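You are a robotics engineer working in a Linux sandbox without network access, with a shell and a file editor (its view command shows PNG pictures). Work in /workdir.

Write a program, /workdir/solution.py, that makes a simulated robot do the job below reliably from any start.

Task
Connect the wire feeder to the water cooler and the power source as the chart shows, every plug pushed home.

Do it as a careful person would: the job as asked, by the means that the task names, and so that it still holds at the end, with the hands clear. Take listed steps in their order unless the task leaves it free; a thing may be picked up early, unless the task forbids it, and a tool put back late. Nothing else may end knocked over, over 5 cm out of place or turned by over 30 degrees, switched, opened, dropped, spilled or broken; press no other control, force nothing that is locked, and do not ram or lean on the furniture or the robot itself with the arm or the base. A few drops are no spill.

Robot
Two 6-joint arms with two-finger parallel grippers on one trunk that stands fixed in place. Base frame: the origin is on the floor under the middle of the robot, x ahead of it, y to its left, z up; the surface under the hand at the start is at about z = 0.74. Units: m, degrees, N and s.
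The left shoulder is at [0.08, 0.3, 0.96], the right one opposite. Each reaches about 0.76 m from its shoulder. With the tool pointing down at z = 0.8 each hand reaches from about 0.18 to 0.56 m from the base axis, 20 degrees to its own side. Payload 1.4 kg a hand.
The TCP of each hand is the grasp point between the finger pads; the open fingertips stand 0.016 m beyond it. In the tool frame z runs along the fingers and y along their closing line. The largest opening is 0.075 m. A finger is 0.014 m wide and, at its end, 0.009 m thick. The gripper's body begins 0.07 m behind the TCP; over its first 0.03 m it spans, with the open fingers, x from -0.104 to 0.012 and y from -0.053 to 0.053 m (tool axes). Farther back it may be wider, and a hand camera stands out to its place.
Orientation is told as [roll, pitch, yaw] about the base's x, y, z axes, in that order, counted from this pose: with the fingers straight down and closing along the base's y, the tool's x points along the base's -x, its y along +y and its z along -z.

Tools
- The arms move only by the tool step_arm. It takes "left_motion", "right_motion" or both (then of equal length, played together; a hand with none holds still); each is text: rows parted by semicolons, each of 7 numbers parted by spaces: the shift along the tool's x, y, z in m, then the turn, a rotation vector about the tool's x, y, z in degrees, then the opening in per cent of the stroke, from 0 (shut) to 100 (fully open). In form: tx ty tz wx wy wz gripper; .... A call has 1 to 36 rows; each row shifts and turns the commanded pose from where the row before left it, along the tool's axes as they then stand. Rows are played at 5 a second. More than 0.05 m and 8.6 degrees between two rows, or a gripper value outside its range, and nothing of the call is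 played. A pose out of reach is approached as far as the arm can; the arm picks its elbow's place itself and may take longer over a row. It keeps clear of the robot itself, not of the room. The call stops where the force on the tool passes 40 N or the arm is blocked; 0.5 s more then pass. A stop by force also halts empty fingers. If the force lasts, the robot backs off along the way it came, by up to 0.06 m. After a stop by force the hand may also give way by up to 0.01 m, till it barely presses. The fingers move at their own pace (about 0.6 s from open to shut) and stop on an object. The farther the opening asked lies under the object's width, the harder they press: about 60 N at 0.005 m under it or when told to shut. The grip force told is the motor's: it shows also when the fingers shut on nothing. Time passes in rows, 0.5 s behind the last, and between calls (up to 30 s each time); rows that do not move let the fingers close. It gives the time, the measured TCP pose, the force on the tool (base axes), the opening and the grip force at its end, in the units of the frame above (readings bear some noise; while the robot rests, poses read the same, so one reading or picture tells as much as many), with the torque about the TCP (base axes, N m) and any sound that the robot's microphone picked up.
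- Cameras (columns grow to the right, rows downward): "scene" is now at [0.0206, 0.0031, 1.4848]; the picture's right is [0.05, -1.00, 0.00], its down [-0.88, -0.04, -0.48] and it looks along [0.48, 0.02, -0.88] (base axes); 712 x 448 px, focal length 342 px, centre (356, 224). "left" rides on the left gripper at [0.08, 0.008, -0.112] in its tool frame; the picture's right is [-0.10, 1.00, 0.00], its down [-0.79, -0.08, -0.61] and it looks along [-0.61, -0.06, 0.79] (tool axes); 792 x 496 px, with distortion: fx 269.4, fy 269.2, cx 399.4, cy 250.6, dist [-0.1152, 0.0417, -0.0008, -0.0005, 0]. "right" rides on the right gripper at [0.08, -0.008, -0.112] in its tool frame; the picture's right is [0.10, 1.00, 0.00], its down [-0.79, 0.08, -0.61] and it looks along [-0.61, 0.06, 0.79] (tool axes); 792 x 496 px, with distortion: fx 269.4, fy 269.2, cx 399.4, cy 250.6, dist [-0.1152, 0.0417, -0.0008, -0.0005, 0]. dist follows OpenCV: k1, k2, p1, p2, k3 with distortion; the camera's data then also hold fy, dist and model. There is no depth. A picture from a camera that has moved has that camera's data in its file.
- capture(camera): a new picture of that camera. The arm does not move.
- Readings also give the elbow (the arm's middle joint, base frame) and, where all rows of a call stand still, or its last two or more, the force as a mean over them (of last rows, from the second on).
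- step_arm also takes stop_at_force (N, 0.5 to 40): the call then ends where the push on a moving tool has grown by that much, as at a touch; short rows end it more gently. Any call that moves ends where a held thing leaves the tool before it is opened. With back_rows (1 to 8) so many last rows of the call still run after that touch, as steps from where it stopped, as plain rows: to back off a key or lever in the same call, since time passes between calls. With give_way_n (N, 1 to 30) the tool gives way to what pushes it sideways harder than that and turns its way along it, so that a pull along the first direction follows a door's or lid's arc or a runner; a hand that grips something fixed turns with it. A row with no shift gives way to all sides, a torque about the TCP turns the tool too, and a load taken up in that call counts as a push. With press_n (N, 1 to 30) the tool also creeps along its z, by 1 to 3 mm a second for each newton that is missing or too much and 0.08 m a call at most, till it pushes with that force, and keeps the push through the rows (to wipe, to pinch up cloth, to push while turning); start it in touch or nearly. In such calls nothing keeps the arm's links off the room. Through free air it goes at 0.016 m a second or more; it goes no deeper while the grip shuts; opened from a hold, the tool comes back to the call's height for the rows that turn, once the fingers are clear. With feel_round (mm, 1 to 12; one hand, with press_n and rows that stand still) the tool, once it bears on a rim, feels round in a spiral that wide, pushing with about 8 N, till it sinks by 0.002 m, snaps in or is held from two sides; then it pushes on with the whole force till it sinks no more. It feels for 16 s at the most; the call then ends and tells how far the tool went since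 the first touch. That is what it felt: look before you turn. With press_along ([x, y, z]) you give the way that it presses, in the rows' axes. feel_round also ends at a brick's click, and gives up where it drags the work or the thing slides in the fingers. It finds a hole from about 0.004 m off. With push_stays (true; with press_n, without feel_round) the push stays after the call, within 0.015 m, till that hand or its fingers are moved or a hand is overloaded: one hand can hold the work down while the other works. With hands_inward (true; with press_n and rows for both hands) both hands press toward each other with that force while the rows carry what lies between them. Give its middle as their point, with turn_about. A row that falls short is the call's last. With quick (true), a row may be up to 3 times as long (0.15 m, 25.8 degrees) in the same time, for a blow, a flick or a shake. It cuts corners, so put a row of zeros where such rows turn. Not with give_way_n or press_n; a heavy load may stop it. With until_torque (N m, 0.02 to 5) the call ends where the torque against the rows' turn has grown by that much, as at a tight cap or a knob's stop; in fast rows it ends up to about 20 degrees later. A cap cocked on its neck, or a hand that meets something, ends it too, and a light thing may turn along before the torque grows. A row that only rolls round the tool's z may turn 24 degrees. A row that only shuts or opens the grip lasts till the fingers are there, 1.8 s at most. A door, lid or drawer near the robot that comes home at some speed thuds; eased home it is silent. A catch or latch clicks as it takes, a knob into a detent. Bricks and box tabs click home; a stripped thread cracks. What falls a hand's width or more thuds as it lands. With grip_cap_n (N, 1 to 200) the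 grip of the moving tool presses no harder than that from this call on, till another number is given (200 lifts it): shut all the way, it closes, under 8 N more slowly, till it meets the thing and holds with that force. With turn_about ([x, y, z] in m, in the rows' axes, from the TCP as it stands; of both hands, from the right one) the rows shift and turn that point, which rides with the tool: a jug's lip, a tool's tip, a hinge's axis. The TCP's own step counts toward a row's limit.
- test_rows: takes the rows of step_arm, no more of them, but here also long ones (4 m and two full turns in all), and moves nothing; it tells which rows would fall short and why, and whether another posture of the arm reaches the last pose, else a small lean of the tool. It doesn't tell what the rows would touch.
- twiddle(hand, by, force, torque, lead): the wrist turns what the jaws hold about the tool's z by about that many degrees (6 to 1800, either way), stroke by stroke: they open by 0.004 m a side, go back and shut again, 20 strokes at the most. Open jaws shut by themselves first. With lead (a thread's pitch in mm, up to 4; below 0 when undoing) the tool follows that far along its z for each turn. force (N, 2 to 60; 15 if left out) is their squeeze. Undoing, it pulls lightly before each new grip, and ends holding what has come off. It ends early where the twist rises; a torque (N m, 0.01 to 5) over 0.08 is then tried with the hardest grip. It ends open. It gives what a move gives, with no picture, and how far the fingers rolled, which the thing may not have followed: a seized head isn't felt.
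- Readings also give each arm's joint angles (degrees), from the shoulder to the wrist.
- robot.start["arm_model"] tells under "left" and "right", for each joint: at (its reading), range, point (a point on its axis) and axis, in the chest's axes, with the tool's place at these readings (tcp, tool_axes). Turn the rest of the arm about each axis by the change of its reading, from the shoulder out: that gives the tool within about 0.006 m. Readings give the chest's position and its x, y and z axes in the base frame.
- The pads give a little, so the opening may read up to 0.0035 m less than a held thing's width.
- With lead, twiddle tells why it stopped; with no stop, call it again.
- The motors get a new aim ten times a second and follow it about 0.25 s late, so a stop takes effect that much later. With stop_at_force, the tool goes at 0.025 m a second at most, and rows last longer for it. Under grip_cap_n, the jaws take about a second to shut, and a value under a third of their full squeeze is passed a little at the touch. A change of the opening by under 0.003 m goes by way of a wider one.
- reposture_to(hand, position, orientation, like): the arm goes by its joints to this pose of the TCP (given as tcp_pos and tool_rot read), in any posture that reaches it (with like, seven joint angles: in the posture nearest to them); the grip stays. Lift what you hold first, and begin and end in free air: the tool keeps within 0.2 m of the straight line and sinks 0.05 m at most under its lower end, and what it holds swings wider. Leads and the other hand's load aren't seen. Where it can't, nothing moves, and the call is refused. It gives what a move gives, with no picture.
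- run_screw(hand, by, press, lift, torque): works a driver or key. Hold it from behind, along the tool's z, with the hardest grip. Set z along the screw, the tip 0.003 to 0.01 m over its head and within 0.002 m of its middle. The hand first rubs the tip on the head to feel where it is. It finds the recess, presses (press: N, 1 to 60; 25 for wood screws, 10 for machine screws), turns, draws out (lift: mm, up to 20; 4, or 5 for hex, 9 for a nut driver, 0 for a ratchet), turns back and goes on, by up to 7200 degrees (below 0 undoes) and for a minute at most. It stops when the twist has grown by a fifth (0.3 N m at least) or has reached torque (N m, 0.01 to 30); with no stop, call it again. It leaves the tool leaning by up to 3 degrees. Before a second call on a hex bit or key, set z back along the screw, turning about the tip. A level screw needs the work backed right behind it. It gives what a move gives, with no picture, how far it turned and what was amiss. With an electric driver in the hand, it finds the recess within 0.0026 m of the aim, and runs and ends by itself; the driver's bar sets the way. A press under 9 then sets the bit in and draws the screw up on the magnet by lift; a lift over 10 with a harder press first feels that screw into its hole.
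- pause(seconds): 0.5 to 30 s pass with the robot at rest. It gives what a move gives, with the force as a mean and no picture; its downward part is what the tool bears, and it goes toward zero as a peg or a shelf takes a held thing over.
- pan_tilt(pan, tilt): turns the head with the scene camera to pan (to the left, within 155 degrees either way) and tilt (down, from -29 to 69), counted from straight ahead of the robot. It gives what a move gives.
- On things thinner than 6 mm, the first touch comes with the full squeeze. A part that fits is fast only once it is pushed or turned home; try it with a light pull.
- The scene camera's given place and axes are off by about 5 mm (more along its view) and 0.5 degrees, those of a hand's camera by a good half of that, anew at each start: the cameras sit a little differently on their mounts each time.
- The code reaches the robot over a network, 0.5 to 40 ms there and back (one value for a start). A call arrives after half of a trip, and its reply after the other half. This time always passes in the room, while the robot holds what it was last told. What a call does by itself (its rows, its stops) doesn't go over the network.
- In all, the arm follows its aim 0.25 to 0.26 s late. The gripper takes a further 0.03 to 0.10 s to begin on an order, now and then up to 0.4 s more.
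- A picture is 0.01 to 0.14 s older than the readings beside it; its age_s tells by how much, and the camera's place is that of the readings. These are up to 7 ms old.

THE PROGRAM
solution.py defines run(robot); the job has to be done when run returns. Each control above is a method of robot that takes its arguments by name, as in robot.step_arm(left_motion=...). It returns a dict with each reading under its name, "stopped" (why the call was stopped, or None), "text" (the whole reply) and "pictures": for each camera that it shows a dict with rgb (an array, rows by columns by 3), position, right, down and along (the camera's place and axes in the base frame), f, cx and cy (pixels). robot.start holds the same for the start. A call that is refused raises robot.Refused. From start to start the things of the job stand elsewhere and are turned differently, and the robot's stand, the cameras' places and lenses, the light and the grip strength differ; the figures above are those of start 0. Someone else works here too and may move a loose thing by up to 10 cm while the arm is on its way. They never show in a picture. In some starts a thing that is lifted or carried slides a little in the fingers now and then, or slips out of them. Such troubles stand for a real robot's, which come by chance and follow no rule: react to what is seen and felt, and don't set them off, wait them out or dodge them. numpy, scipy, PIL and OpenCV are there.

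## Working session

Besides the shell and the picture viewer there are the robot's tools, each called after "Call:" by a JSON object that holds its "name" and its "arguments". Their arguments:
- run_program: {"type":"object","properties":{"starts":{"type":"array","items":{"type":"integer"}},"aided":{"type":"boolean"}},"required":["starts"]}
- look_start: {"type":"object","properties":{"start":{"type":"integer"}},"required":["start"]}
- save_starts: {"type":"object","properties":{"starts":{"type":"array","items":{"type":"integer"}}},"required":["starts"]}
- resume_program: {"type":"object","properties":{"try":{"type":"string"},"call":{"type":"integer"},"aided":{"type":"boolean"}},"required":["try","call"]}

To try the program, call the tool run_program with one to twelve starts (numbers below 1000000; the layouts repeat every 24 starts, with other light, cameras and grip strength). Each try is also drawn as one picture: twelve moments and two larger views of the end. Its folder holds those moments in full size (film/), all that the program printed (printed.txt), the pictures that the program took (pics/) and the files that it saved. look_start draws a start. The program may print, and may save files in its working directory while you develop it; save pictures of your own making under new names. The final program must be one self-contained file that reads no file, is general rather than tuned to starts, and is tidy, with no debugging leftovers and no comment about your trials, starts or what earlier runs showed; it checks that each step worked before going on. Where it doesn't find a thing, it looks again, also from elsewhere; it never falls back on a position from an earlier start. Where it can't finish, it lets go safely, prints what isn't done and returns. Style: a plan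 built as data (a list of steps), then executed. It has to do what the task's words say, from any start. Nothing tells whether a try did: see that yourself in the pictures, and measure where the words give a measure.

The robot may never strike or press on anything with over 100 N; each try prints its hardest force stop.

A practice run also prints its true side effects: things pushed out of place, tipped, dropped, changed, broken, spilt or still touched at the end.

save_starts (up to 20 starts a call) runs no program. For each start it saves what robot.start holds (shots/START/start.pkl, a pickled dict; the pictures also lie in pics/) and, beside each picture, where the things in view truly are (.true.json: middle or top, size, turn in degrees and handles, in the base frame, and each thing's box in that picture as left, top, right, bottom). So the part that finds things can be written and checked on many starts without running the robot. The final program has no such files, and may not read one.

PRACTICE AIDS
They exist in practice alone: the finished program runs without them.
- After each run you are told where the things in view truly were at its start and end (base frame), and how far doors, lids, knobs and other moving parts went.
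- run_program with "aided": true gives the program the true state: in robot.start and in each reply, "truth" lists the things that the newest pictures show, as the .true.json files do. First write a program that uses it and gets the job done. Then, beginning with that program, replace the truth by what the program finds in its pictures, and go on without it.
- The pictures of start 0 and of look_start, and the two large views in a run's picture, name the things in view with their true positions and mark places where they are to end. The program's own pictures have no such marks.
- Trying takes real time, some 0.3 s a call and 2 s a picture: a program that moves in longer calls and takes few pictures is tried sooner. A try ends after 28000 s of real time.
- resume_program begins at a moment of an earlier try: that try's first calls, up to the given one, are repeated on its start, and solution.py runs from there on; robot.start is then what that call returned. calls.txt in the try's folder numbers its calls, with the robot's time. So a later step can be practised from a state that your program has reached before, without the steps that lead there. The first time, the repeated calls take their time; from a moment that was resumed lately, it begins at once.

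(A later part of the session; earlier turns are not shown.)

```bash
cd /workdir; cat src/p1_model.py src/p5_motion.py
```

```text
"""Connect the wire feeder to the water cooler and the power source as the chart shows.

The job is a list of steps (see make_plan), one for each plug. Lengths are in metres and angles in
radians. The arms' readings are some degrees off, so every picture of the machines' front panels
also refines a calibration, and all planning is done in the calibrated frame.
"""
from dataclasses import dataclass, field, replace

import cv2
import numpy as np
from scipy.sparse.csgraph import dijkstra
from scipy.spatial.transform import Rotation

MM = 1e-3
DEG = np.pi / 180
UP = np.array([0.0, 0.0, 1.0])

# ------------------------------------------------------------------------------ the things

TABLE = 0.74
SOCKET_ROW = TABLE + 0.055
WALL = 0.32  # from the middle of the cooler to the bench's left end

# The chart: each lead joins two sockets, which are ringed in its colour.
CHART = {
    "blue": (("feeder", "IN"), ("cooler", "OUT")),
    "red": (("feeder", "OUT"), ("cooler", "IN")),
    "green": (("feeder", "GAS"), ("power", "GAS")),
    "black": (("feeder", "PLUS"), ("power", "PLUS")),
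    "grey": (("feeder", "CTRL"), ("power", "CTRL")),
}


@dataclass
class Design:
    """A machine. Places on its front panel are in mm: to the right of its middle, and above its
    lower row of sockets."""
    width: float
    depth: float
    top: float
    paint: str
    sockets: dict
    screws: tuple
    band: tuple
    prints: tuple = ()
    knobs: tuple = ()


MACHINES = {
    "cooler": Design(0.17, 0.24, 0.94, "blue", {"blue": (-40, 0), "red": (40, 0)},
                     screws=(72, -33, 99.5), band=(-78, 78, 111, 137),
                     prints=tuple((-56, 56, v - 2.3, v + 2.3) for v in (56, 65, 74.2, 83.3, 92.3))),
    "feeder": Design(0.29, 0.27, 0.94, "",
                     {"blue": (-110, 0), "red": (-55, 60), "green": (0, 0), "grey": (55, 60),
                      "black": (110, 0)},
                     screws=(131, -33, 99), band=(-136.5, 136.5, 110, 136.5)),
    "power": Design(0.20, 0.30, 0.96, "red", {"green": (-62, 0), "grey": (0, 60), "black": (62, 0)},
                    screws=(86, -33, 118), band=(-92, 92, 127.7, 155),
                    prints=((-75.6, -31.4, 95.3, 116.4),), knobs=((56, 103),)),
}
RING_RADIUS = 19.3 * MM


@dataclass
class Lead:
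    """A lead and how its plugs are held. The parts of a plug run from its tip backward, each as
    (start, end, radius at the start, radius at the end, look) in mm; the last is the cable."""
    parts: tuple
    radius: float
    pin: float
    hold_at: float
    lean: float

    @property
    def length(self):
        return self.parts[-1][0] * MM

    @property
    def cable_radius(self):
        return self.parts[-1][2] * MM

    @property
    def look(self):
        return self.parts[-1][4]


def hose(colour):
    return Lead(((0, 14, 3.5, 3.5, "brass"), (14, 23, 8.3, 8.3, "brass"), (23, 56, 9, 9, colour),
                 (56, 68, 4.5, 4.5, colour)), 9 * MM, 14 * MM, 53 * MM, 47 * DEG)


LEADS = {
    "blue": hose("blue"),
    "red": hose("red"),
    "green": hose("green"),
    "grey": Lead(((0, 14, 8.5, 8.5, "neutral"), (14, 46, 11.7, 11.7, "light"), (46, 62, 8.5, 6, "dark"),
                  (62, 74, 4.5, 4.5, "light")), 12 * MM, 14 * MM, 50 * MM, 48.5 * DEG),
    "black": Lead(((0, 20, 6, 6, "brass"), (20, 64, 12.5, 12.5, "dark"), (64, 82, 9.7, 6.5, "dark"),
                   (82, 94, 5, 5, "dark")), 13 * MM, 20 * MM, 62 * MM, 46 * DEG),
}
CABLE_LENGTH = 0.444

# ------------------------------------------------------------------------------ geometry


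def unit(v):
    return v / np.linalg.norm(v, axis=-1, keepdims=True)


def spin(axis, angle):
    """Rotation matrices about one coordinate axis."""
    angle = np.asarray(angle, float)
    i, j = (axis + 1) % 3, (axis + 2) % 3
    m = np.zeros(angle.shape + (3, 3))
    m[..., axis, axis] = 1
    m[..., i, i] = m[..., j, j] = np.cos(angle)
    m[..., j, i] = np.sin(angle)
    m[..., i, j] = -np.sin(angle)
    return m


def turn(vector):
    return Rotation.from_rotvec(vector).as_matrix()


def turn_vector(matrix):
    return Rotation.from_matrix(matrix).as_rotvec()


def apply(axes, v):
    return (axes @ np.asarray(v, float)[..., None])[..., 0]


def grid(*ranges):
    """All combinations of the given values, one to a row."""
    return np.stack(np.meshgrid(*ranges, indexing="ij"), -1).reshape(-1, len(ranges))


@dataclass
class Pose:
    """A place and three axes (the matrix's columns), or an array of them."""
    at: np.ndarray
    axes: np.ndarray

    def __post_init__(self):
        if self.at.shape != self.axes.shape[:-1]:
            shape = np.broadcast_shapes(self.at.shape, self.axes.shape[:-1])
            self.at, self.axes = np.broadcast_to(self.at, shape), np.broadcast_to(self.axes, shape + (3,))

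    def __matmul__(self, other):
        return Pose(self.at + apply(self.axes, other.at), self.axes @ other.axes)

    def __getitem__(self, index):
        return Pose(self.at[index], self.axes[index])

    def inverse(self):
        back = np.swapaxes(self.axes, -1, -2)
        return Pose(-apply(back, self.at), back)

    def points(self, local):
        return self.at[..., None, :] + np.asarray(local, float) @ np.swapaxes(self.axes, -1, -2)

    def moved(self, shift):
        return Pose(self.at + shift, self.axes)

    def nudged(self, twist):
        """Shifted and turned by six numbers in its own axes."""
        return self @ Pose(np.asarray(twist, float)[..., :3], turn(np.asarray(twist, float)[..., 3:]))

    def toward(self, other, share):
        share = np.asarray(share, float)[..., None]
        return Pose(self.at + share * (other.at - self.at),
                    self.axes @ turn(share * turn_vector(self.axes.T @ other.axes)))

    @property
    def ahead(self):
        return self.axes[..., 0]

    @property
    def heading(self):
        return np.arctan2(self.axes[..., 1, 0], self.axes[..., 0, 0])


def level(x, y, z, heading):
    x, y, z, heading = np.broadcast_arrays(x, y, z, heading)
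    return Pose(np.stack([x, y, z], -1).astype(float), spin(2, heading))


def on_panel(places):
    """Panel places (mm) in the panel's frame, whose x points into the machine."""
    places = np.asarray(places, float) * MM
    return np.stack([0 * places[..., 0], -places[..., 0], places[..., 1]], -1)


def tool_axes(heading, lean, roll=0.0):
    """Fingers down, leaning toward the heading and rolled about it; the jaws close across it."""
    return spin(2, heading) @ spin(0, roll) @ spin(1, np.pi - np.asarray(lean, float))


@dataclass
class Box:
    pose: Pose
    low: tuple
    high: tuple

    def distance(self, points):
        middle, half = np.add(self.high, self.low) / 2, np.subtract(self.high, self.low) / 2
        out = np.abs((points - self.pose.at) @ self.pose.axes - middle) - half
        return np.linalg.norm(np.maximum(out, 0), axis=-1) + np.minimum(out.max(-1), 0)

    def hit_by(self, origin, rays):
        """How far each ray goes before it enters the box (infinite if it misses)."""
        origin = (origin - self.pose.at) @ self.pose.axes
        rays = rays @ self.pose.axes + 1e-9
        a, b = (self.low - origin) / rays, (self.high - origin) / rays
        enter, leave = np.minimum(a, b).max(-1), np.maximum(a, b).min(-1)
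        return np.where((enter < leave) & (enter > 0), enter, np.inf)


# ------------------------------------------------------------------------------ the robot

SIDES = {"left": 1, "right": -1}
STROKE = 0.075
UPPER_ARM, FOREARM, FOREARM_BEND, WRIST_LINK = 0.26405, 0.25224, 13.76 * DEG, 0.0741
WRIST_TO_TCP = np.array([0.0441, 0.0, 0.1662])
JOINT_RANGE = np.array([[-140, 140], [-88, 118], [2, 175], [-88, 88], [2, 178], [-118, 118]]) * DEG
JOINT_STIFFNESS = np.array([400, 400, 400, 20, 20, 20])
BASE = level(0, 0, 0, 0)
TRUNK = (Box(BASE, (-0.09, -0.44, 0.805), (0.16, 0.44, 0.862)),
         Box(BASE, (-0.12, -0.12, 0.0), (0.10, 0.12, 0.81)),
         Box(BASE, (-0.12, -0.05, 0.86), (0.03, 0.05, 1.40)))
SHOULDERS = tuple(Box(level(0.06, 0.3 * way, 0.86, 0), (-0.05, -0.05, 0), (0.06, 0.05, 0.1)) for way in (-1, 1))

# Balls (x, y, z, radius in mm, tool frame) that fill one finger, from its pad, and the gripper.
FINGER_BALLS = MM * np.array([
    (0, 4, 11, 7), (-2, 7, -10, 9), (-22, 6, -10, 8), (-4, 12, -36, 12), (-28, 12, -36, 12),
    (-50, 8, -34, 9), (-1, 17, -56, 9), (-45, 17, -56, 9), (-70, 8, -47, 8), (-93, 5, -56, 8),
    (-93, 18, -56, 8)])
GRIPPER_BALLS = MM * np.array(
    [(x, y, -74, 11) for x in (-6, -35, -64, -92) for y in (-43, -15, 15, 43)]
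    + [(-88, 0, -92, 16), (-44, 0, -105, 30), (-44, 0, -140, 30), (-44, 0, -175, 30),
       (20, 0, -118, 8), (50, 0, -118, 8), (85, 0, -118, 16)])
WRIST_BALLS = MM * np.array(
    [(x, 22 * np.cos(a), 22 * np.sin(a), 16) for x in (-60, -88) for a in np.arange(6) * np.pi / 3]
    + [(-45, 0, -40, 22), (0, -15, -74, 36), (0, 15, -74, 36)])


def skeleton(side, q):
    """The shoulder, the forearm's frame at the elbow, the wrist's frame and the tool."""
    q1, q2, q3, q4, q5, q6 = np.moveaxis(np.asarray(q, float), -1, 0)
    plane = spin(2, -q1)
    shoulder = np.array([0.06, 0.3 * SIDES[side], 0.96]) + 0.02 * plane[..., 0]
    elbow = Pose(shoulder + UPPER_ARM * (plane @ spin(1, q2))[..., 2], plane @ spin(1, q2 + q3))
    wrist_axes = plane @ spin(1, q2 + q3 + q4)
    wrist = Pose(elbow.at + FOREARM * (plane @ spin(1, q2 + q3 - FOREARM_BEND))[..., 2]
                 + WRIST_LINK * wrist_axes[..., 2], wrist_axes)
    axes = wrist_axes @ spin(0, np.pi / 2 - q5) @ spin(2, -q6)
    return shoulder, elbow, wrist, Pose(wrist.at + axes @ WRIST_TO_TCP, axes)


def forward(side, q):
    return skeleton(side, q)[-1]


def backward(side, tool):
    """The joint angles for a tool pose, elbow up; not-a-number where it is too far away."""
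    wrist = tool.at - tool.axes @ WRIST_TO_TCP - [0.06, 0.3 * SIDES[side], 0.96]
    azimuth = np.arctan2(wrist[..., 1], wrist[..., 0])
    m = spin(2, -azimuth) @ tool.axes
    pitch = np.arctan2(m[..., 0, 2], m[..., 2, 2]) % (2 * np.pi)
    out = np.hypot(wrist[..., 0], wrist[..., 1]) - 0.02 - WRIST_LINK * np.sin(pitch)
    up = wrist[..., 2] - WRIST_LINK * np.cos(pitch)
    with np.errstate(invalid="ignore"):
        bend = np.arccos((out ** 2 + up ** 2 - UPPER_ARM ** 2 - FOREARM ** 2) / (2 * UPPER_ARM * FOREARM))
    q2 = np.arctan2(out, up) - np.arctan2(FOREARM * np.sin(bend), UPPER_ARM + FOREARM * np.cos(bend))
    q3 = bend + FOREARM_BEND
    return np.stack([-azimuth, q2, q3, pitch - q2 - q3, np.pi / 2 + np.arcsin(np.clip(m[..., 1, 2], -1, 1)),
                     -np.arctan2(m[..., 1, 0], m[..., 1, 1])], -1)


def hand_balls(opening):
    finger = FINGER_BALLS + [0, opening / 2, 0, 0]
    return np.vstack([finger, finger * [1, -1, 1, 1], GRIPPER_BALLS])


def arm_balls(side, q, opening):
    """Centres and radii of balls that fill an arm: the hand's first, the upper arm's last."""
    shoulder, elbow, wrist, tool = skeleton(side, q)
    hand = hand_balls(opening)
    forearm = [(-0.06, 0, z) for z in (0.2, 0.15, 0.1, 0.05)] + [(-0.02, 0, 0)]
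    upper = shoulder[..., None, :] + np.array([[0.8], [0.6], [0.4], [0.2]]) * (elbow.at - shoulder)[..., None, :]
    centres = [tool.points(hand[:, :3]), wrist.points(WRIST_BALLS[:, :3]), elbow.points(forearm), upper]
    radii = [hand[:, 3], WRIST_BALLS[:, 3], [0.035, 0.035, 0.038, 0.055, 0.068], [0.04] * 4]
    return np.concatenate(centres, -2), np.concatenate(radii)


# ------------------------------------------------------------------------------ moving the arms

PARKED = np.array([0, 0, 86, 72, 90, 0]) * DEG
JOINT_LEVER = np.array([0.4, 0.45, 0.35, 0.25, 0.2, 0.12])
ROW_SHIFT, ROW_TURN = 0.048, 8.4 * DEG
FINGER_COUNT = 2 * len(FINGER_BALLS)


class Setback(Exception):
    """Something did not work out; the step can be tried again."""


def other(side):
    return "left" if side == "right" else "right"


def rows_needed(start, end):
    cosine = (np.sum(start.axes * end.axes, (-2, -1)) - 1) / 2
    return np.maximum(np.linalg.norm(end.at - start.at, axis=-1) / ROW_SHIFT,
                      np.arccos(np.clip(cosine, -1, 1)) / ROW_TURN)


class Body:
    """The robot's readings and commands. Its poses are as the arms read them, not calibrated."""

    def __init__(self, robot):
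        self.robot = robot
        self.popped = False
        self.note(robot.start)
        self.aim = dict(self.read)
        self.grip = {side: STROKE for side in SIDES}

    def note(self, reply):
        self.read, self.opening, self.force = {}, {}, {}
        for side in SIDES:
            turned = Rotation.from_euler("xyz", reply[side + "_tool_rot"], degrees=True).as_matrix()
            self.read[side] = Pose(np.array(reply[side + "_tcp_pos"], float), turned @ np.diag([-1.0, 1, -1]))
            self.opening[side] = float(reply[side + "_opening"])
            self.force[side] = np.array(reply[side + "_contact_force"], float)
        self.heard = " ".join(line for line in reply["text"].splitlines() if line.startswith("heard"))
        self.popped |= "pop" in self.heard

    def play(self, side, poses, pace=1.0, rest=0, **options):
        """Takes the commanded pose along straight lines through the poses, then rests for some rows."""
        rows = []
        for pose in poses:
            count = max(1, int(np.ceil(rows_needed(self.aim[side], pose) / pace)))
            line = self.aim[side].toward(pose, np.linspace(0, 1, count + 1))
            steps = line[:-1].inverse() @ line[1:]
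            rows += list(np.column_stack([steps.at, turn_vector(steps.axes) / DEG]))
            self.aim[side] = pose
        rows += [np.zeros(6)] * rest
        opening = min(100 * self.grip[side] / STROKE, 100)
        for first in range(0, len(rows), 36):
            text = ";".join(" ".join(f"{value:.5f}" for value in (*row, opening)) for row in rows[first:first + 36])
            try:
                reply = self.robot.step_arm(**{side + "_motion": text}, **options)
            except self.robot.Refused as refusal:
                self.aim[side] = self.read[side]
                raise Setback(f"a move was refused: {refusal}") from refusal
            self.note(reply)
            if reply["stopped"]:
                self.aim[side] = self.read[side]
                raise Setback(f"the {side} arm stopped: {reply['stopped']}")

    def move(self, side, poses, **options):
        """Like play, but counted from where the tool has got to, which takes out its lag."""
        self.aim[side] = self.read[side]
        self.play(side, poses, **options)

    def set_grip(self, side, opening):
        self.grip[side] = opening
        self.play(side, [], rest=2)


class Room:
    """What one arm has to keep clear of: firm things, and the leads that hang from their sockets."""

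    def __init__(self, side, calibration, body, seated):
        self.side, self.calibration, self.seated = side, calibration, seated
        self.firm = [*calibration.boxes(seated), *TRUNK, *SHOULDERS,
                     Box(calibration.panel("cooler"), (-0.5, WALL + 0.02, -1), (1, 1, 1))]
        self.leads = []
        for colour, machine in seated:
            socket = calibration.socket(machine, colour)
            ends = socket.inverse().points([calibration.socket(name, c).at for c, name in seated if c == colour])[:, 1] / 2
            self.leads.append(Box(socket, (-0.22, min(ends.min(), 0) - 0.02, -0.2), (0, max(ends.max(), 0) + 0.02, 0.005)))
        far = other(side)
        self.far_centres, self.far_radii = calibration.balls(
            far, calibration.true_joints(far, body.read[far]), body.opening[far])

    def clearance(self, q, opening):
        """The least gap between the arm and anything firm. A joint near its limit counts as a gap too."""
        known = np.nan_to_num(q)
        centres, radii = self.calibration.balls(self.side, known, opening)
        gap = np.min([box.distance(centres) for box in self.firm], 0)
        for centre, radius in zip(self.far_centres[FINGER_COUNT::2], self.far_radii[FINGER_COUNT::2]):
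            gap = np.minimum(gap, np.linalg.norm(centres - centre, axis=-1) - radius - 0.03)
        gap[..., -len(WRIST_BALLS) - 9:] -= 0.006
        gap[..., -2:] += 0.05
        over_bench = centres[..., 2] - TABLE + 0.03 * (np.arange(len(radii)) < FINGER_COUNT)
        read = self.calibration.read_joints(self.side, known)
        to_limit = 0.15 * np.minimum(read - JOINT_RANGE[:, 0], JOINT_RANGE[:, 1] - read).min(-1)
        return np.where(np.isnan(q).any(-1), -1, np.minimum((np.minimum(gap, over_bench) - radii).min(-1), to_limit))

    def clearance_at(self, tools, opening):
        return self.clearance(self.calibration.joints(self.side, tools), opening)

    def clearance_of_leads(self, q, opening, tip=None):
        """The least gap between the leads, hanging or lying, and the hand or the lead that it carries."""
        def gap(points):
            return np.min([points[..., 2] - TABLE - 0.025] + [box.distance(points) for box in self.leads], 0)

        centres, radii = self.calibration.balls(self.side, q, opening)
        least = (gap(centres) - radii).min(-1)
        return least if tip is None else np.minimum(least, gap(self.calibration.tool(self.side, q).points([tip]))[..., 0] - 0.04)

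    def route(self, start, goal, opening, tip=None, tether=None):
        """Joint angles, a row apart, along a clear way that rises out of the leads and sinks among them upright.

        The tip of a held plug (tool frame) is kept clear too. A tether (place, length) keeps the tool near that place.
        """
        def gaps(q):
            known = np.nan_to_num(q)
            tools = self.calibration.tool(self.side, known)
            firm = self.clearance(q, opening)
            if tip is not None:
                tips = tools.points([tip])[:, 0]
                firm = np.min([firm, tips[:, 2] - TABLE] + [box.distance(tips) - 0.008 for box in self.firm], 0)
            slack = np.ones(len(q)) if tether is None else tether[1] - np.linalg.norm(tools.at - tether[0], axis=-1)
            return np.stack([firm, self.clearance_of_leads(known, opening, tip) + 0.01, slack], -1)

        def climb_out(q):
            """The way straight up from these joint angles, as far as it is clear and is needed."""
            line = self.calibration.joints(self.side, self.calibration.tool(self.side, q).moved(np.arange(15)[:, None] * 0.01 * UP))
            gap = gaps(line)
            fine = (gap >= np.minimum(gap[0] - 0.003, 0.012))[:, ::2].all(1) & np.r_[True, gap[:-1, 1] < 0.02]
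            return np.vstack([q, line[1:np.argmin(np.r_[fine, False])][::-4][::-1]])

        rise, descent = climb_out(start), climb_out(goal)[::-1]
        corners = np.vstack([rise, self.detour(rise[-1], descent[0], gaps), descent])
        return np.vstack([self.rows_between(a, b) for a, b in zip(corners[:-1], corners[1:])])

    def detour(self, start, goal, gaps):
        """Corners between two sets of joint angles that keep the gaps open; at a pinch, all but that to the leads."""
        def distance(a, b):
            return np.linalg.norm((a - b) * JOINT_LEVER, axis=-1)

        ends = np.array([start, goal])
        at_ends = gaps(ends)

        def clear(q, kinds):
            wanted = np.minimum((at_ends + 0.1 * distance(q[:, None], ends)[..., None]).min(1) - 0.003, 0.02)
            return (gaps(q) >= wanted - [0, 0.007, 0])[:, kinds].all(1)

        for kinds in (slice(None), slice(None, None, 2)):
            share = RANDOM.uniform(size=(300, 1))
            vias = start + share * (goal - start)
            vias += RANDOM.uniform(0, 0.8, (300, 1)) ** 2 * (PARKED - vias) * [0, 1, 1, 1, 0, 0]
            vias += RANDOM.uniform(0.01, 0.06, (300, 1)) * RANDOM.normal(size=(300, 6)) / JOINT_LEVER
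            nodes = np.vstack([ends, vias[clear(vias, kinds)][:70]])
            cost = distance(nodes[:, None], nodes) + 0.02
            checked = set()
            for _ in range(250):
                onward = dijkstra(cost, indices=1, return_predecessors=True)[1]
                if onward[0] < 0:
                    break
                chain = [0]
                while chain[-1] != 1:
                    chain.append(onward[chain[-1]])
                for a, b in set(zip(chain[:-1], chain[1:])) - checked:
                    if not clear(np.linspace(nodes[a], nodes[b], int(cost[a, b] / 0.015) + 2), kinds).all():
                        cost[a, b] = cost[b, a] = np.inf
                        break
                    checked.add((a, b))
                else:
                    return nodes[chain[1:-1]]
        raise Setback(f"the {self.side} arm has no clear way")

    def rows_between(self, start, end):
        line = np.linspace(start, end, 60)
        tools = forward(self.side, line)
        rows = np.r_[0, np.cumsum(rows_needed(tools[:-1], tools[1:]) + 1e-9)]
        marks = np.linspace(0, rows[-1], int(rows[-1] / 0.9) + 2)[1:]
        return start + np.interp(marks, rows, np.linspace(0, 1, 60))[:, None] * (end - start)
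```

```bash
cd /workdir; cat src/p6_holds.py src/p7_job.py
```

```text
# ------------------------------------------------------------------------------ choosing holds

ENOUGH_ROOM = 0.002
PLENTY_OF_ROOM = 0.014


def grasp(spine, radius, lean, roll):
    """The tool that holds a lying lead there, with a fingertip on the bench, and the tool lifted from there."""
    axes = tool_axes(spine.heading, lean, roll)
    upward = (spin(2, spine.heading) @ spin(0, roll))[..., 2]
    height = 0.007 * np.abs(axes[..., 2, 0]) + (radius + 0.003) * np.abs(axes[..., 2, 1]) - 0.015 * axes[..., 2, 2]
    tool = Pose(spine.at + ((TABLE + height - spine.at[..., 2]) / upward[..., 2])[..., None] * upward, axes)
    return tool, tool.moved(0.065 * upward - 0.012 * spine.ahead)


def open_for(radius):
    return 2 * radius + 0.013


@dataclass
class Hold:
    """A way to take a lead off the bench: by its plug, ready for a machine, or only to lay it elsewhere."""
    side: str
    colour: str
    sighting: Sighting
    spine: Pose
    behind: float
    radius: float
    lean: float
    roll: float
    merit: float
    machine: str = ""

    @property
    def lead(self):
        return LEADS[self.colour]

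    @property
    def tools(self):
        return grasp(self.spine, self.radius, self.lean, self.roll)


def nominal_plug(lead, roll=0.0):
    """Where a plug lies in the tool's frame when it is held ready."""
    tool, _ = grasp(level(0, 0, TABLE + lead.radius, 0), lead.radius, lead.lean, roll)
    return tool.inverse() @ Pose(np.array([lead.hold_at, 0, TABLE + lead.radius]), spin(0, roll))


def room_to_grasp(room, spine, radius, lean, roll):
    tool, above = grasp(spine, radius, lean, roll)
    opening = open_for(np.max(radius))
    return np.minimum(np.minimum(room.clearance_at(tool, opening), room.clearance_at(above, opening)), PLENTY_OF_ROOM)


def plugging_pose(room, lead, socket, held):
    """The socket, rolled about its axis so that the hand has most room, and how much that is."""
    rolls = np.arange(-45, 46, 5) * DEG
    mouths = socket @ Pose(np.zeros(3), spin(0, rolls))
    gap = np.min([room.clearance_at(mouths.moved(depth * socket.ahead) @ held.inverse(), opening)
                  for depth, opening in ((lead.pin, open_for(lead.radius)), (-0.04, 2 * lead.radius))], 0)
    best = np.argmax(np.minimum(gap, PLENTY_OF_ROOM) - 0.006 * np.abs(rolls))
    return mouths[best], gap[best]


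def tail_merit(room, colour, sighting, machine):
    """How well the lead's other end is left: it should be drawn along, not shoved, and not under a finished lead."""
    calibration = room.calibration
    bend = (calibration.socket(machine, colour) @ level(-0.11, 0, 0, 0)).at
    to_tail = (sighting.spine.at[-1] - bend) * [1, 1, 0]
    merit = -0.15 * max(0.0, CABLE_LENGTH - 0.09 - np.linalg.norm(to_tail))
    feeder = calibration.panel("feeder").inverse()
    tail = feeder.points([bend + (CABLE_LENGTH - 0.05) * unit(to_tail)])[0]
    for finished in CHART:
        sides = [feeder.points([calibration.socket(name, finished).at])[0, 1] for c, name in room.seated if c == finished]
        if len(sides) == 2 and min(sides) - 0.04 < tail[1] < max(sides) + 0.04:
            merit -= 0.005
    return merit


def ready_holds(room, colour, sighting, machine):
    lead = LEADS[colour]
    rolls = np.arange(-30, 31, 7.5) * DEG
    spine = sighting.plug @ level(-lead.hold_at, 0, 0, 0)
    gap = room_to_grasp(room, spine, lead.radius, lead.lean, rolls)
    merit = (gap - 0.012 * np.abs(rolls) - 0.008 * sighting.bench.clutter(lead, spine, lead.radius) + 0.008 * sighting.match
             - 0.01 * np.linalg.norm(room.calibration.socket(machine, colour).at[:2] - [0.06, 0.3 * SIDES[room.side]]))
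    if all(seated != colour for seated, _ in room.seated):
        merit += tail_merit(room, colour, sighting, machine)
    return [Hold(room.side, colour, sighting, spine, lead.hold_at, lead.radius, lead.lean, rolls[i], merit[i], machine)
            for i in np.flatnonzero(gap > ENOUGH_ROOM)]


def moving_holds(room, colour, sighting):
    lead = LEADS[colour]
    body_end = max(part[1] for part in lead.parts if part[2] * MM > 0.9 * lead.radius) * MM
    on_body = sighting.behind < body_end - 0.004
    usable = np.flatnonzero(sighting.shown & (on_body | (sighting.behind > lead.length + 0.015)))
    usable = np.r_[usable[:8], usable[8:30:2]]
    index, flip, lean, roll = grid(usable, (0, np.pi), np.arange(-20, 41, 20) * DEG, np.arange(-30, 31, 15) * DEG).T
    index = index.astype(int)
    spine = sighting.spine[index] @ level(0, 0, 0, flip)
    radius = np.where(on_body, lead.radius, lead.cable_radius)[index]
    gap = room_to_grasp(room, spine, radius, lean, roll)
    merit = (gap - 0.014 * np.abs(roll) - 0.002 * np.abs(lean) - 0.05 * sighting.behind[index]
             - 0.015 * sighting.bench.clutter(lead, spine, radius) + 0.008 * sighting.match - 0.03)
    return [Hold(room.side, colour, sighting, spine[i], sighting.behind[index[i]], radius[i], lean[i], roll[i], merit[i])
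            for i in np.flatnonzero(gap > ENOUGH_ROOM)]


def better_place(hold, rooms, takers, tether):
    """The hold, moved to where it lays its plug in the open, so that one of the takers can then hold it ready."""
    lead, calibration = hold.lead, rooms[hold.side].calibration
    steps = np.arange(-0.24, 0.241, 0.03)
    dx, dy, swing = grid(steps, steps, np.arange(-90, 91, 30) * DEG).T
    x, y, _ = hold.spine.at
    moves = level(x + dx, y + dy, 0, swing) @ level(-x, -y, 0, 0)
    spines, plugs = moves @ hold.spine, moves @ hold.sighting.plug @ level(-lead.hold_at, 0, 0, 0)
    open_bench = Box(calibration.panel("feeder"), (-0.21, -0.5, -1), (-0.07, 0.4, 1))
    slack = ramp(hold.behind - lead.length, 0.02, 0.15)
    merit = (-0.02 * np.hypot(dx, dy) - (0.001 + 0.01 * slack) * np.abs(swing) - 0.3 * open_bench.distance(plugs.at).clip(0)
             - 0.3 * (0.26 + 0.04 * slack - plugs.at[:, 0]).clip(0) - 0.1 * (0.03 - np.hypot(dx, dy)).clip(0))
    if tether is not None:
        merit -= (np.linalg.norm(spines.at - tether[0], axis=1) - tether[1] + 0.03).clip(0)
    keep = np.argsort(-merit)[:600]
    spines, plugs, merit = spines[keep], plugs[keep], merit[keep]
    gap = room_to_grasp(rooms[hold.side], spines, hold.radius, hold.lean, hold.roll)
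    merit += np.where(gap > ENOUGH_ROOM, gap, -1)
    merit += np.max([room_to_grasp(rooms[side], plugs, lead.radius, lead.lean, 0.0).clip(-0.03) for side in takers], 0)
    merit -= 0.008 * sum(hold.sighting.bench.clutter(lead, plugs, radius) for radius in (0.0, 0.012, 0.024))
    best = np.argmax(merit)
    return replace(hold, spine=spines[best]) if gap[best] > ENOUGH_ROOM else None


def watching_pose(room, plug, opening):
    """A pose from which an idle hand's camera sees the front of a plug from the side, or None."""
    calibration, mount = room.calibration, room.calibration.mount[room.side]
    target = plug.at - 0.015 * plug.ahead
    bearings = np.outer([-1, 1], [35, 50, 65, 80]).ravel()
    bearing, rise, aside, lean, reach = (grid(bearings, (15, 30, 45, 60), np.arange(-45, 46, 15), (0, 15, 30, 45),
                                              (0.2, 0.28, 0.38, 0.5)) * [DEG, DEG, DEG, DEG, 1]).T
    sight = (spin(2, plug.heading + bearing) @ spin(1, rise))[..., 0]
    axes = tool_axes(plug.heading + bearing + aside, lean)
    tools = Pose(target - reach[:, None] * sight - axes @ mount.at, axes)
    local = apply(np.swapaxes(axes @ mount.axes, 1, 2), sight)
    in_picture = (np.abs(local[:, :2]) < local[:, 2:] * [1.2, 0.75]).all(1)
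    q = calibration.joints(room.side, tools)
    gap = np.minimum(room.clearance(q, opening), room.clearance_of_leads(np.nan_to_num(q), opening) - 0.02)
    keep = np.flatnonzero(in_picture & (gap > 0.015))
    centres, radii = calibration.balls(room.side, q[keep], opening)
    centres = np.concatenate([centres[:, :-len(WRIST_BALLS) - 12], np.tile(room.far_centres, (len(keep), 1, 1))], 1) - target
    along = np.clip(-(centres * sight[keep, None]).sum(2), 0, reach[keep, None])
    beside = np.linalg.norm(centres + along[..., None] * sight[keep, None], axis=2)
    beside -= np.r_[radii[:-len(WRIST_BALLS) - 12], room.far_radii]
    hidden = np.min([box.hit_by(target, -sight[keep]) for box in room.firm + room.leads], 0) < reach[keep]
    facing = np.abs(sight @ plug.axes[:, 1])
    merit = (np.log(facing / reach + 1e-6) + 20 * np.minimum(gap, 0.04) - 0.2 * np.abs(aside))[keep] + 60 * np.minimum(beside.min(1), 0.018)
    merit[hidden | (beside.min(1) < 0.006)] = -np.inf
    return tools[keep[np.argmax(merit)]] if np.isfinite(merit).any() else None


# ------------------------------------------------------------------------------ the job

STILL = level(0, 0, 0, 0)
TRIES = 6
PLUG_MATCH = 0.25
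FEELS = 16
TOUCH, NUDGE, PUSHES = 4, 8, (13, 19, 25, 31)  # newtons


class Job:
    def __init__(self, robot):
        self.robot = robot
        self.body = Body(robot)
        mounts = {side: self.body.read[side].inverse() @ View(side, robot.start["pictures"][side]).read for side in SIDES}
        self.calibration = Calibration(self.body.read, mounts)
        self.drift = {side: STILL for side in SIDES}
        self.mounted = set()
        self.arms = []
        self.seated = []
        self.failed_holds = []
        self.hold = None
        self.lifted = False
        self.way_out = {}

    # --- seeing

    def view(self, camera, picture=None):
        """A picture with its pose, its looks and the robot marked in it."""
        view = View(camera, picture or self.robot.capture(camera=camera)["pictures"][camera])
        if camera in SIDES and camera not in self.mounted and self.body.opening[camera] > STROKE - 0.002:
            if self.calibration.fit_mount(view, STROKE):
                self.mounted.add(camera)
        view.pose = self.calibration.camera(view)
        view.mark_trunk()
        for side in SIDES:
            if side == camera:
                view.mark_hand(self.calibration.mount[side], self.body.opening[side])
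            else:
                centres, radii = self.calibration.balls(side, self.joints(side), self.body.opening[side])
                view.mark_balls(centres, radii + 0.008)
        view.classify()
        return view

    def look(self, camera, picture=None, wide=False):
        """A picture that has also been used to correct the calibration."""
        view = self.view(camera, picture)
        if camera == "scene":
            view.shares = self.calibration.find_machines(view)
        view.anchored = self.calibration.update(view, view.robot, wide)
        if camera in SIDES and not view.anchored:
            view.anchored = self.calibration.update(view, view.robot, wide=True)
        if camera in SIDES:
            self.drift[camera] = view.pose @ self.calibration.camera(view).inverse()
        return view

    def bench(self, camera):
        return Bench(self.look(camera), self.calibration, self.seated)

    def lookout(self, side, wanted):
        """The pose with room for an arm that comes nearest to the wanted (back, left, heading, lean) at the feeder."""
        places = grid(np.arange(0.1, 0.25, 0.03), np.arange(-0.48, 0.49, 0.04), wanted[2] + np.arange(-40, 41, 20) * DEG,
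                      np.array([10, 28, 47]) * DEG)
        back, left, heading, lean = places.T
        spots = self.calibration.panel("feeder") @ level(-back, left, 0.11 - 0.06 * lean, heading)
        tools = Pose(spots.at, tool_axes(spots.heading, lean))
        gap = self.room(side).clearance_at(tools, STROKE)
        merit = np.minimum(gap, 0.035) - np.abs(places - wanted) @ [0.05, 0.02, 0.01, 0.01]
        best = np.argmax(np.where(gap > 0.02, merit, -1))
        return (tools[best], merit[best]) if gap[best] > 0.02 else (None, -1)

    def benches(self):
        """The bench as the head sees it, then as a hand sees it toward either end."""
        yield self.bench("scene")
        for way in (1, -1):
            lookouts = {side: self.lookout(side, (0.17, -0.05 * way, 90 * DEG * way, 28 * DEG)) for side in self.arms}
            side = max(lookouts, key=lambda side: lookouts[side][1])
            if lookouts[side][0] is not None:
                self.go(side, lookouts[side][0])
                bench = self.bench(side)
                self.park(side)
                yield bench

    # --- moving

    def joints(self, side):
        return self.calibration.true_joints(side, self.body.read[side])

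    def tool(self, side):
        return self.drift[side] @ self.calibration.true_tool(side, self.body.read[side])

    def as_read(self, side, tool):
        read = self.calibration.read_tool(side, self.drift[side].inverse() @ tool)
        if np.isnan(read.at).any():
            raise Setback(f"a place is out of the {side} arm's reach")
        return read

    def room(self, side):
        return Room(side, self.calibration, self.body, self.seated)

    def tether(self, hold):
        """Where the lead's other end is fixed, if it is, and how far the hand may go from there."""
        for machine in (machine for colour, machine in self.seated if colour == hold.colour):
            anchor = self.calibration.socket(machine, hold.colour) @ level(hold.lead.pin - hold.lead.length, 0, 0, 0)
            return anchor.at, CABLE_LENGTH + hold.lead.length - hold.behind - 0.03
        return None

    def go(self, side, goal):
        """Takes an arm by a clear way to a tool pose or to joint angles."""
        if isinstance(goal, Pose):
            goal = self.calibration.joints(side, goal)
        if np.isnan(goal).any():
            raise Setback(f"a place is out of the {side} arm's reach")
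        hold = self.hold if self.hold is not None and self.hold.side == side else None
        route = self.room(side).route(self.joints(side), goal, max(self.body.opening[side], self.body.grip[side]),
                                      nominal_plug(hold.lead).at if hold and hold.machine else None, hold and self.tether(hold))
        self.drift[side] = STILL
        self.body.move(side, forward(side, self.calibration.read_joints(side, route)), rest=1)

    def glide(self, side, *tools, pace=0.5, rest=0):
        self.body.move(side, [self.as_read(side, tool) for tool in tools], pace=pace, rest=rest)

    def settle(self, side, tool, within=0.0007):
        """Glides to a pose, and makes up for what the soft joints leave short."""
        for _ in range(3):
            self.glide(side, tool, rest=1)
            if not within < np.linalg.norm(self.tool(side).at - tool.at) < 0.008:
                break

    def park(self, side):
        missing = PARKED - self.calibration.read_joints(side, self.joints(side))
        if np.abs(missing).max() > 6 * DEG:
            self.go(side, self.joints(side) + missing)

    def loaded(self, side, tool, point, force):
        """The command that keeps the soft wrist at a pose while a point on the tool pushes with a force."""
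        q = backward(side, self.as_read(side, tool))
        places = forward(side, q + 1e-5 * np.vstack([np.zeros(6), np.eye(6)])).points([point])[:, 0]
        torque = (places[1:] - places[0]) / 1e-5 @ force
        return forward(side, q + torque / JOINT_STIFFNESS)

    # --- handling leads

    def takers(self, rooms, colour):
        """The (arm, machine) pairs in which the arm can push a plug of this lead into the machine's free socket."""
        lead = LEADS[colour]
        return [(side, machine) for machine, _ in CHART[colour] if (colour, machine) not in self.seated for side in rooms
                if plugging_pose(rooms[side], lead, self.calibration.socket(machine, colour), nominal_plug(lead))[1] > ENOUGH_ROOM]

    def choose_hold(self, colour):
        def merit(hold):
            alike = [failed for failed in self.failed_holds if (failed.colour, failed.side, failed.machine) == (colour, hold.side, hold.machine)
                     and np.linalg.norm(failed.spine.at - hold.spine.at) < 0.025]
            return hold.merit - 0.012 * len(alike) ** 2 / 2

        lead = LEADS[colour]
        for bench in self.benches():
            rooms = {side: self.room(side) for side in self.arms}
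            takers = self.takers(rooms, colour)
            if not takers:
                raise Setback("no arm has room at the socket")
            sightings = [bench.sighting(lead, plug, match) for plug, match in bench.plugs(lead) if match > PLUG_MATCH]
            holds = [hold for side, machine in takers for sighting in sightings
                     for hold in ready_holds(rooms[side], colour, sighting, machine)]
            holds += [hold for sighting in sightings or bench.lost_ends(lead) for room in rooms.values()
                      for hold in moving_holds(room, colour, sighting)]
            if holds:
                return max(holds, key=merit)
        raise Setback("no end of it is in view and in reach")

    def aim_again(self, hold):
        """The hold, corrected sideways by a look from close behind."""
        bench, lead = self.bench(hold.side), hold.lead
        if hold.behind > lead.length:
            spine, shown = bench.cable_near(lead, hold.spine)
            options = [spine] if shown > 0.3 else []
        else:
            within = hold.sighting.plug.inverse() @ hold.spine
            options = [plug @ within for plug, match in bench.plugs(lead, hold.spine.at) if match > PLUG_MATCH]
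        for spine in options:
            along, aside, _ = (spine.inverse() @ hold.spine).at
            if abs(along) < 0.03 and abs(aside) < 0.012 and spine.ahead @ hold.spine.ahead > np.cos(20 * DEG):
                spine = spine.moved(along * spine.ahead)
                if room_to_grasp(self.room(hold.side), spine, hold.radius, hold.lean, hold.roll) > -0.001:
                    return replace(hold, spine=spine)
        if options or bench.shows("wood", hold.spine.points(grid(np.linspace(-0.01, 0.02, 7), [0], [0]))).mean() > 0:
            raise Setback("it is not where it was seen")
        return hold

    def pick_up(self, hold):
        """Lifts a lead. Returns where its plug then lies in the tool's frame."""
        side = hold.side
        self.body.grip[side] = open_for(hold.radius)
        self.go(side, hold.tools[1])
        hold = self.aim_again(hold)
        tool, above = hold.tools
        self.way_out[side] = above
        self.glide(side, tool.toward(above, 0.8), tool.toward(above, 0.3), rest=1)
        self.glide(side, tool.moved(-0.002 * UP), pace=0.25)
        self.hold = hold
        self.body.set_grip(side, 0)
        if not -0.0045 < self.body.opening[side] - 2 * hold.radius < 0.002:
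            raise Setback("the fingers did not close on it alone")
        held = self.tool(side).inverse() @ hold.spine @ Pose(np.array([hold.behind, 0, 0]), spin(0, hold.roll))
        pitch = np.arctan2(held.ahead[0], held.ahead[2])
        self.lifted = True
        self.glide(side, self.way_out.pop(side))
        return Pose(held.at * [1, 0, 1], spin(1, pitch - np.pi / 2))

    def watch(self, side, plug):
        """A picture of a plug from the side, taken by that hand, or None."""
        tool = watching_pose(self.room(side), plug, self.body.opening[side])
        if tool is None:
            return None
        self.go(side, tool)
        view = self.look(side)
        return view if view.anchored else None

    def see_plug_in_hand(self, side, lead, held):
        """Where the plug lies in the tool's frame, from a picture."""
        self.look(side)
        view = self.watch(other(side), self.tool(side) @ held)
        return held

    def plug_in(self, held):
        hold = self.hold
        side, colour, lead = hold.side, hold.colour, hold.lead
        mouth, _ = plugging_pose(self.room(side), lead, self.calibration.socket(hold.machine, colour), held)
        self.go(side, mouth.moved(0.008 * UP - 0.028 * mouth.ahead) @ held.inverse())
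        held = self.see_plug_in_hand(side, lead, held)
        self.park(other(side))
        mouth, _ = plugging_pose(self.room(side), lead, self.calibration.socket(hold.machine, colour), held)
        self.way_out[side] = mouth.moved(-0.03 * mouth.ahead) @ held.inverse()
        self.push_home(side, lead, mouth, held)
        self.seated.append((colour, hold.machine))
        self.lifted = False
        self.way_out[side] = self.tool(side).moved(0.035 * mouth.axes[:, 2] - 0.02 * mouth.ahead)

    def push_home(self, side, lead, mouth, held):
        """Feels for the socket with the plug's tip and pushes the plug in till it clicks."""
        frame = level(*mouth.at, mouth.heading)
        deeper = np.array([0.002, 0, 0])

        def tool_at(place):
            return mouth.moved(frame.axes @ place) @ held.inverse()

        def press(place, force):
            """Aims the tip at a place in the socket's frame, bearing on with a force. Returns where it gets to."""
            self.body.play(side, [self.loaded(side, tool_at(place + wind_up), held.at, force * mouth.ahead) @ lag], pace=0.15)
            return (frame.inverse() @ self.tool(side) @ held).at

        self.settle(side, tool_at([-0.006, 0, 0]))
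        lag, wind_up = self.body.read[side].inverse() @ self.body.aim[side], np.zeros(3)
        spots = MM * grid([0], np.arange(-7, 7.1, 0.5), np.arange(-7, 9.1, 0.5))
        chance = np.exp(-0.5 * np.square((spots - 0.0005 * UP) / 0.0022).sum(1))
        face = 0.0015
        for _ in range(FEELS):
            aim = spots[np.argmax(chance)] + [face, 0, 0] + deeper
            tip = touched = press(aim, TOUCH)
            wind_up += (aim - tip) * [0, 1, 1]
            last = face = min(face, tip[0])
            while last + 0.0007 < tip[0] < face + 0.005:
                last, tip = tip[0], press(tip + deeper, NUDGE)
            if tip[0] >= face + 0.005:
                break
            near = np.square(spots - tip)[:, 1:].sum(1)
            chance *= 1 - 0.9 * np.exp(-near / 0.0015 ** 2)
            if touched[0] > face + 0.0007:
                chance *= 0.1 + np.exp(-near / 0.0025 ** 2)
        else:
            press(tip - 3 * deeper, 0)
            raise Setback("the plug did not find the socket")
        entry = tip
        for force in PUSHES:
            if "snap" not in self.body.heard:
                tip = press([tip[0], *entry[1:]] + deeper, force)
        if "snap" in self.body.heard:
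            press(tip, 0)
            return
        for pull in (4, 10, 16, 22):
            if tip[0] > face:
                tip = press(tip - 3 * deeper, -pull)
        raise Setback("the plug did not click home")

    def let_go(self):
        """Lays down what is held, opens, backs away and parks both arms."""
        hold = self.hold
        if hold is not None and self.lifted and self.body.opening[hold.side] > 0.004:
            if hold.side in self.way_out:
                self.glide(hold.side, self.way_out.pop(hold.side))
            tool, above = hold.tools
            self.go(hold.side, above)
            self.way_out[hold.side], self.lifted = above, False
            self.glide(hold.side, tool.moved(0.002 * UP))
        if hold is not None:
            self.body.set_grip(hold.side, min(STROKE, max(open_for(hold.radius), self.body.opening[hold.side] + 0.008)))
        self.hold, self.lifted = None, False
        while self.way_out:
            self.glide(*self.way_out.popitem())
        for side in SIDES:
            self.park(side)

    def clear_hands(self):
        """Lets go and parks, in spite of setbacks. Tells whether that worked."""
        for _ in range(4):
            try:
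                self.let_go()
                return True
            except Setback as setback:
                print(f"Clearing the hands: {setback}")
        return False

    # --- the steps

    def get_bearings(self):
        """Finds the machines, and the errors of the cameras and of the arms."""
        pictures = self.robot.start["pictures"]
        self.look("scene", pictures["scene"])
        sure = [side for side in SIDES if self.look(side, pictures[side], wide=True).anchored]
        self.clear_hands()
        self.look("scene")
        for side in SIDES:
            tool, _ = self.lookout(side, (0.1, 0.12 * SIDES[side], 0, 47 * DEG))
            if tool is not None:
                self.go(side, tool)
                if self.look(side, wide=True).anchored or side in sure:
                    self.arms.append(side)
                self.park(side)

    def leads_in_order(self):
        """The leads' colours, those nearest to the machines first."""
        bench, feeder = self.bench("scene"), self.calibration.panel("feeder").inverse()

        def distance(colour):
            plugs = [plug for plug, match in bench.plugs(LEADS[colour]) if match > PLUG_MATCH][:2]
            return np.mean([-(feeder @ plug).at[0] for plug in plugs]) if plugs else 1.0

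        return sorted(CHART, key=distance)

    def connect(self, colour):
        """Takes one free plug of a lead to its socket."""
        for _ in range(TRIES):
            hold, count = None, len(self.seated)
            try:
                hold = self.choose_hold(colour)
                if hold.machine:
                    self.plug_in(self.pick_up(hold))
                else:
                    rooms = {side: self.room(side) for side in self.arms}
                    takers = {side for side, _ in self.takers(rooms, colour)}
                    place = better_place(hold, rooms, takers, self.tether(hold))
                    self.pick_up(hold)
                    self.hold = place or self.hold
            except Setback as setback:
                print(f"The {colour} lead: {setback}")
                self.failed_holds += [hold] if hold else []
            self.clear_hands()
            if len(self.seated) > count:
                return


def make_plan(colours):
    return [("connect", colour) for colour in colours for _ in CHART[colour]]


def run(robot):
    job = Job(robot)
    job.get_bearings()
    for action, *details in make_plan(job.leads_in_order()):
        getattr(job, action)(*details)
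```

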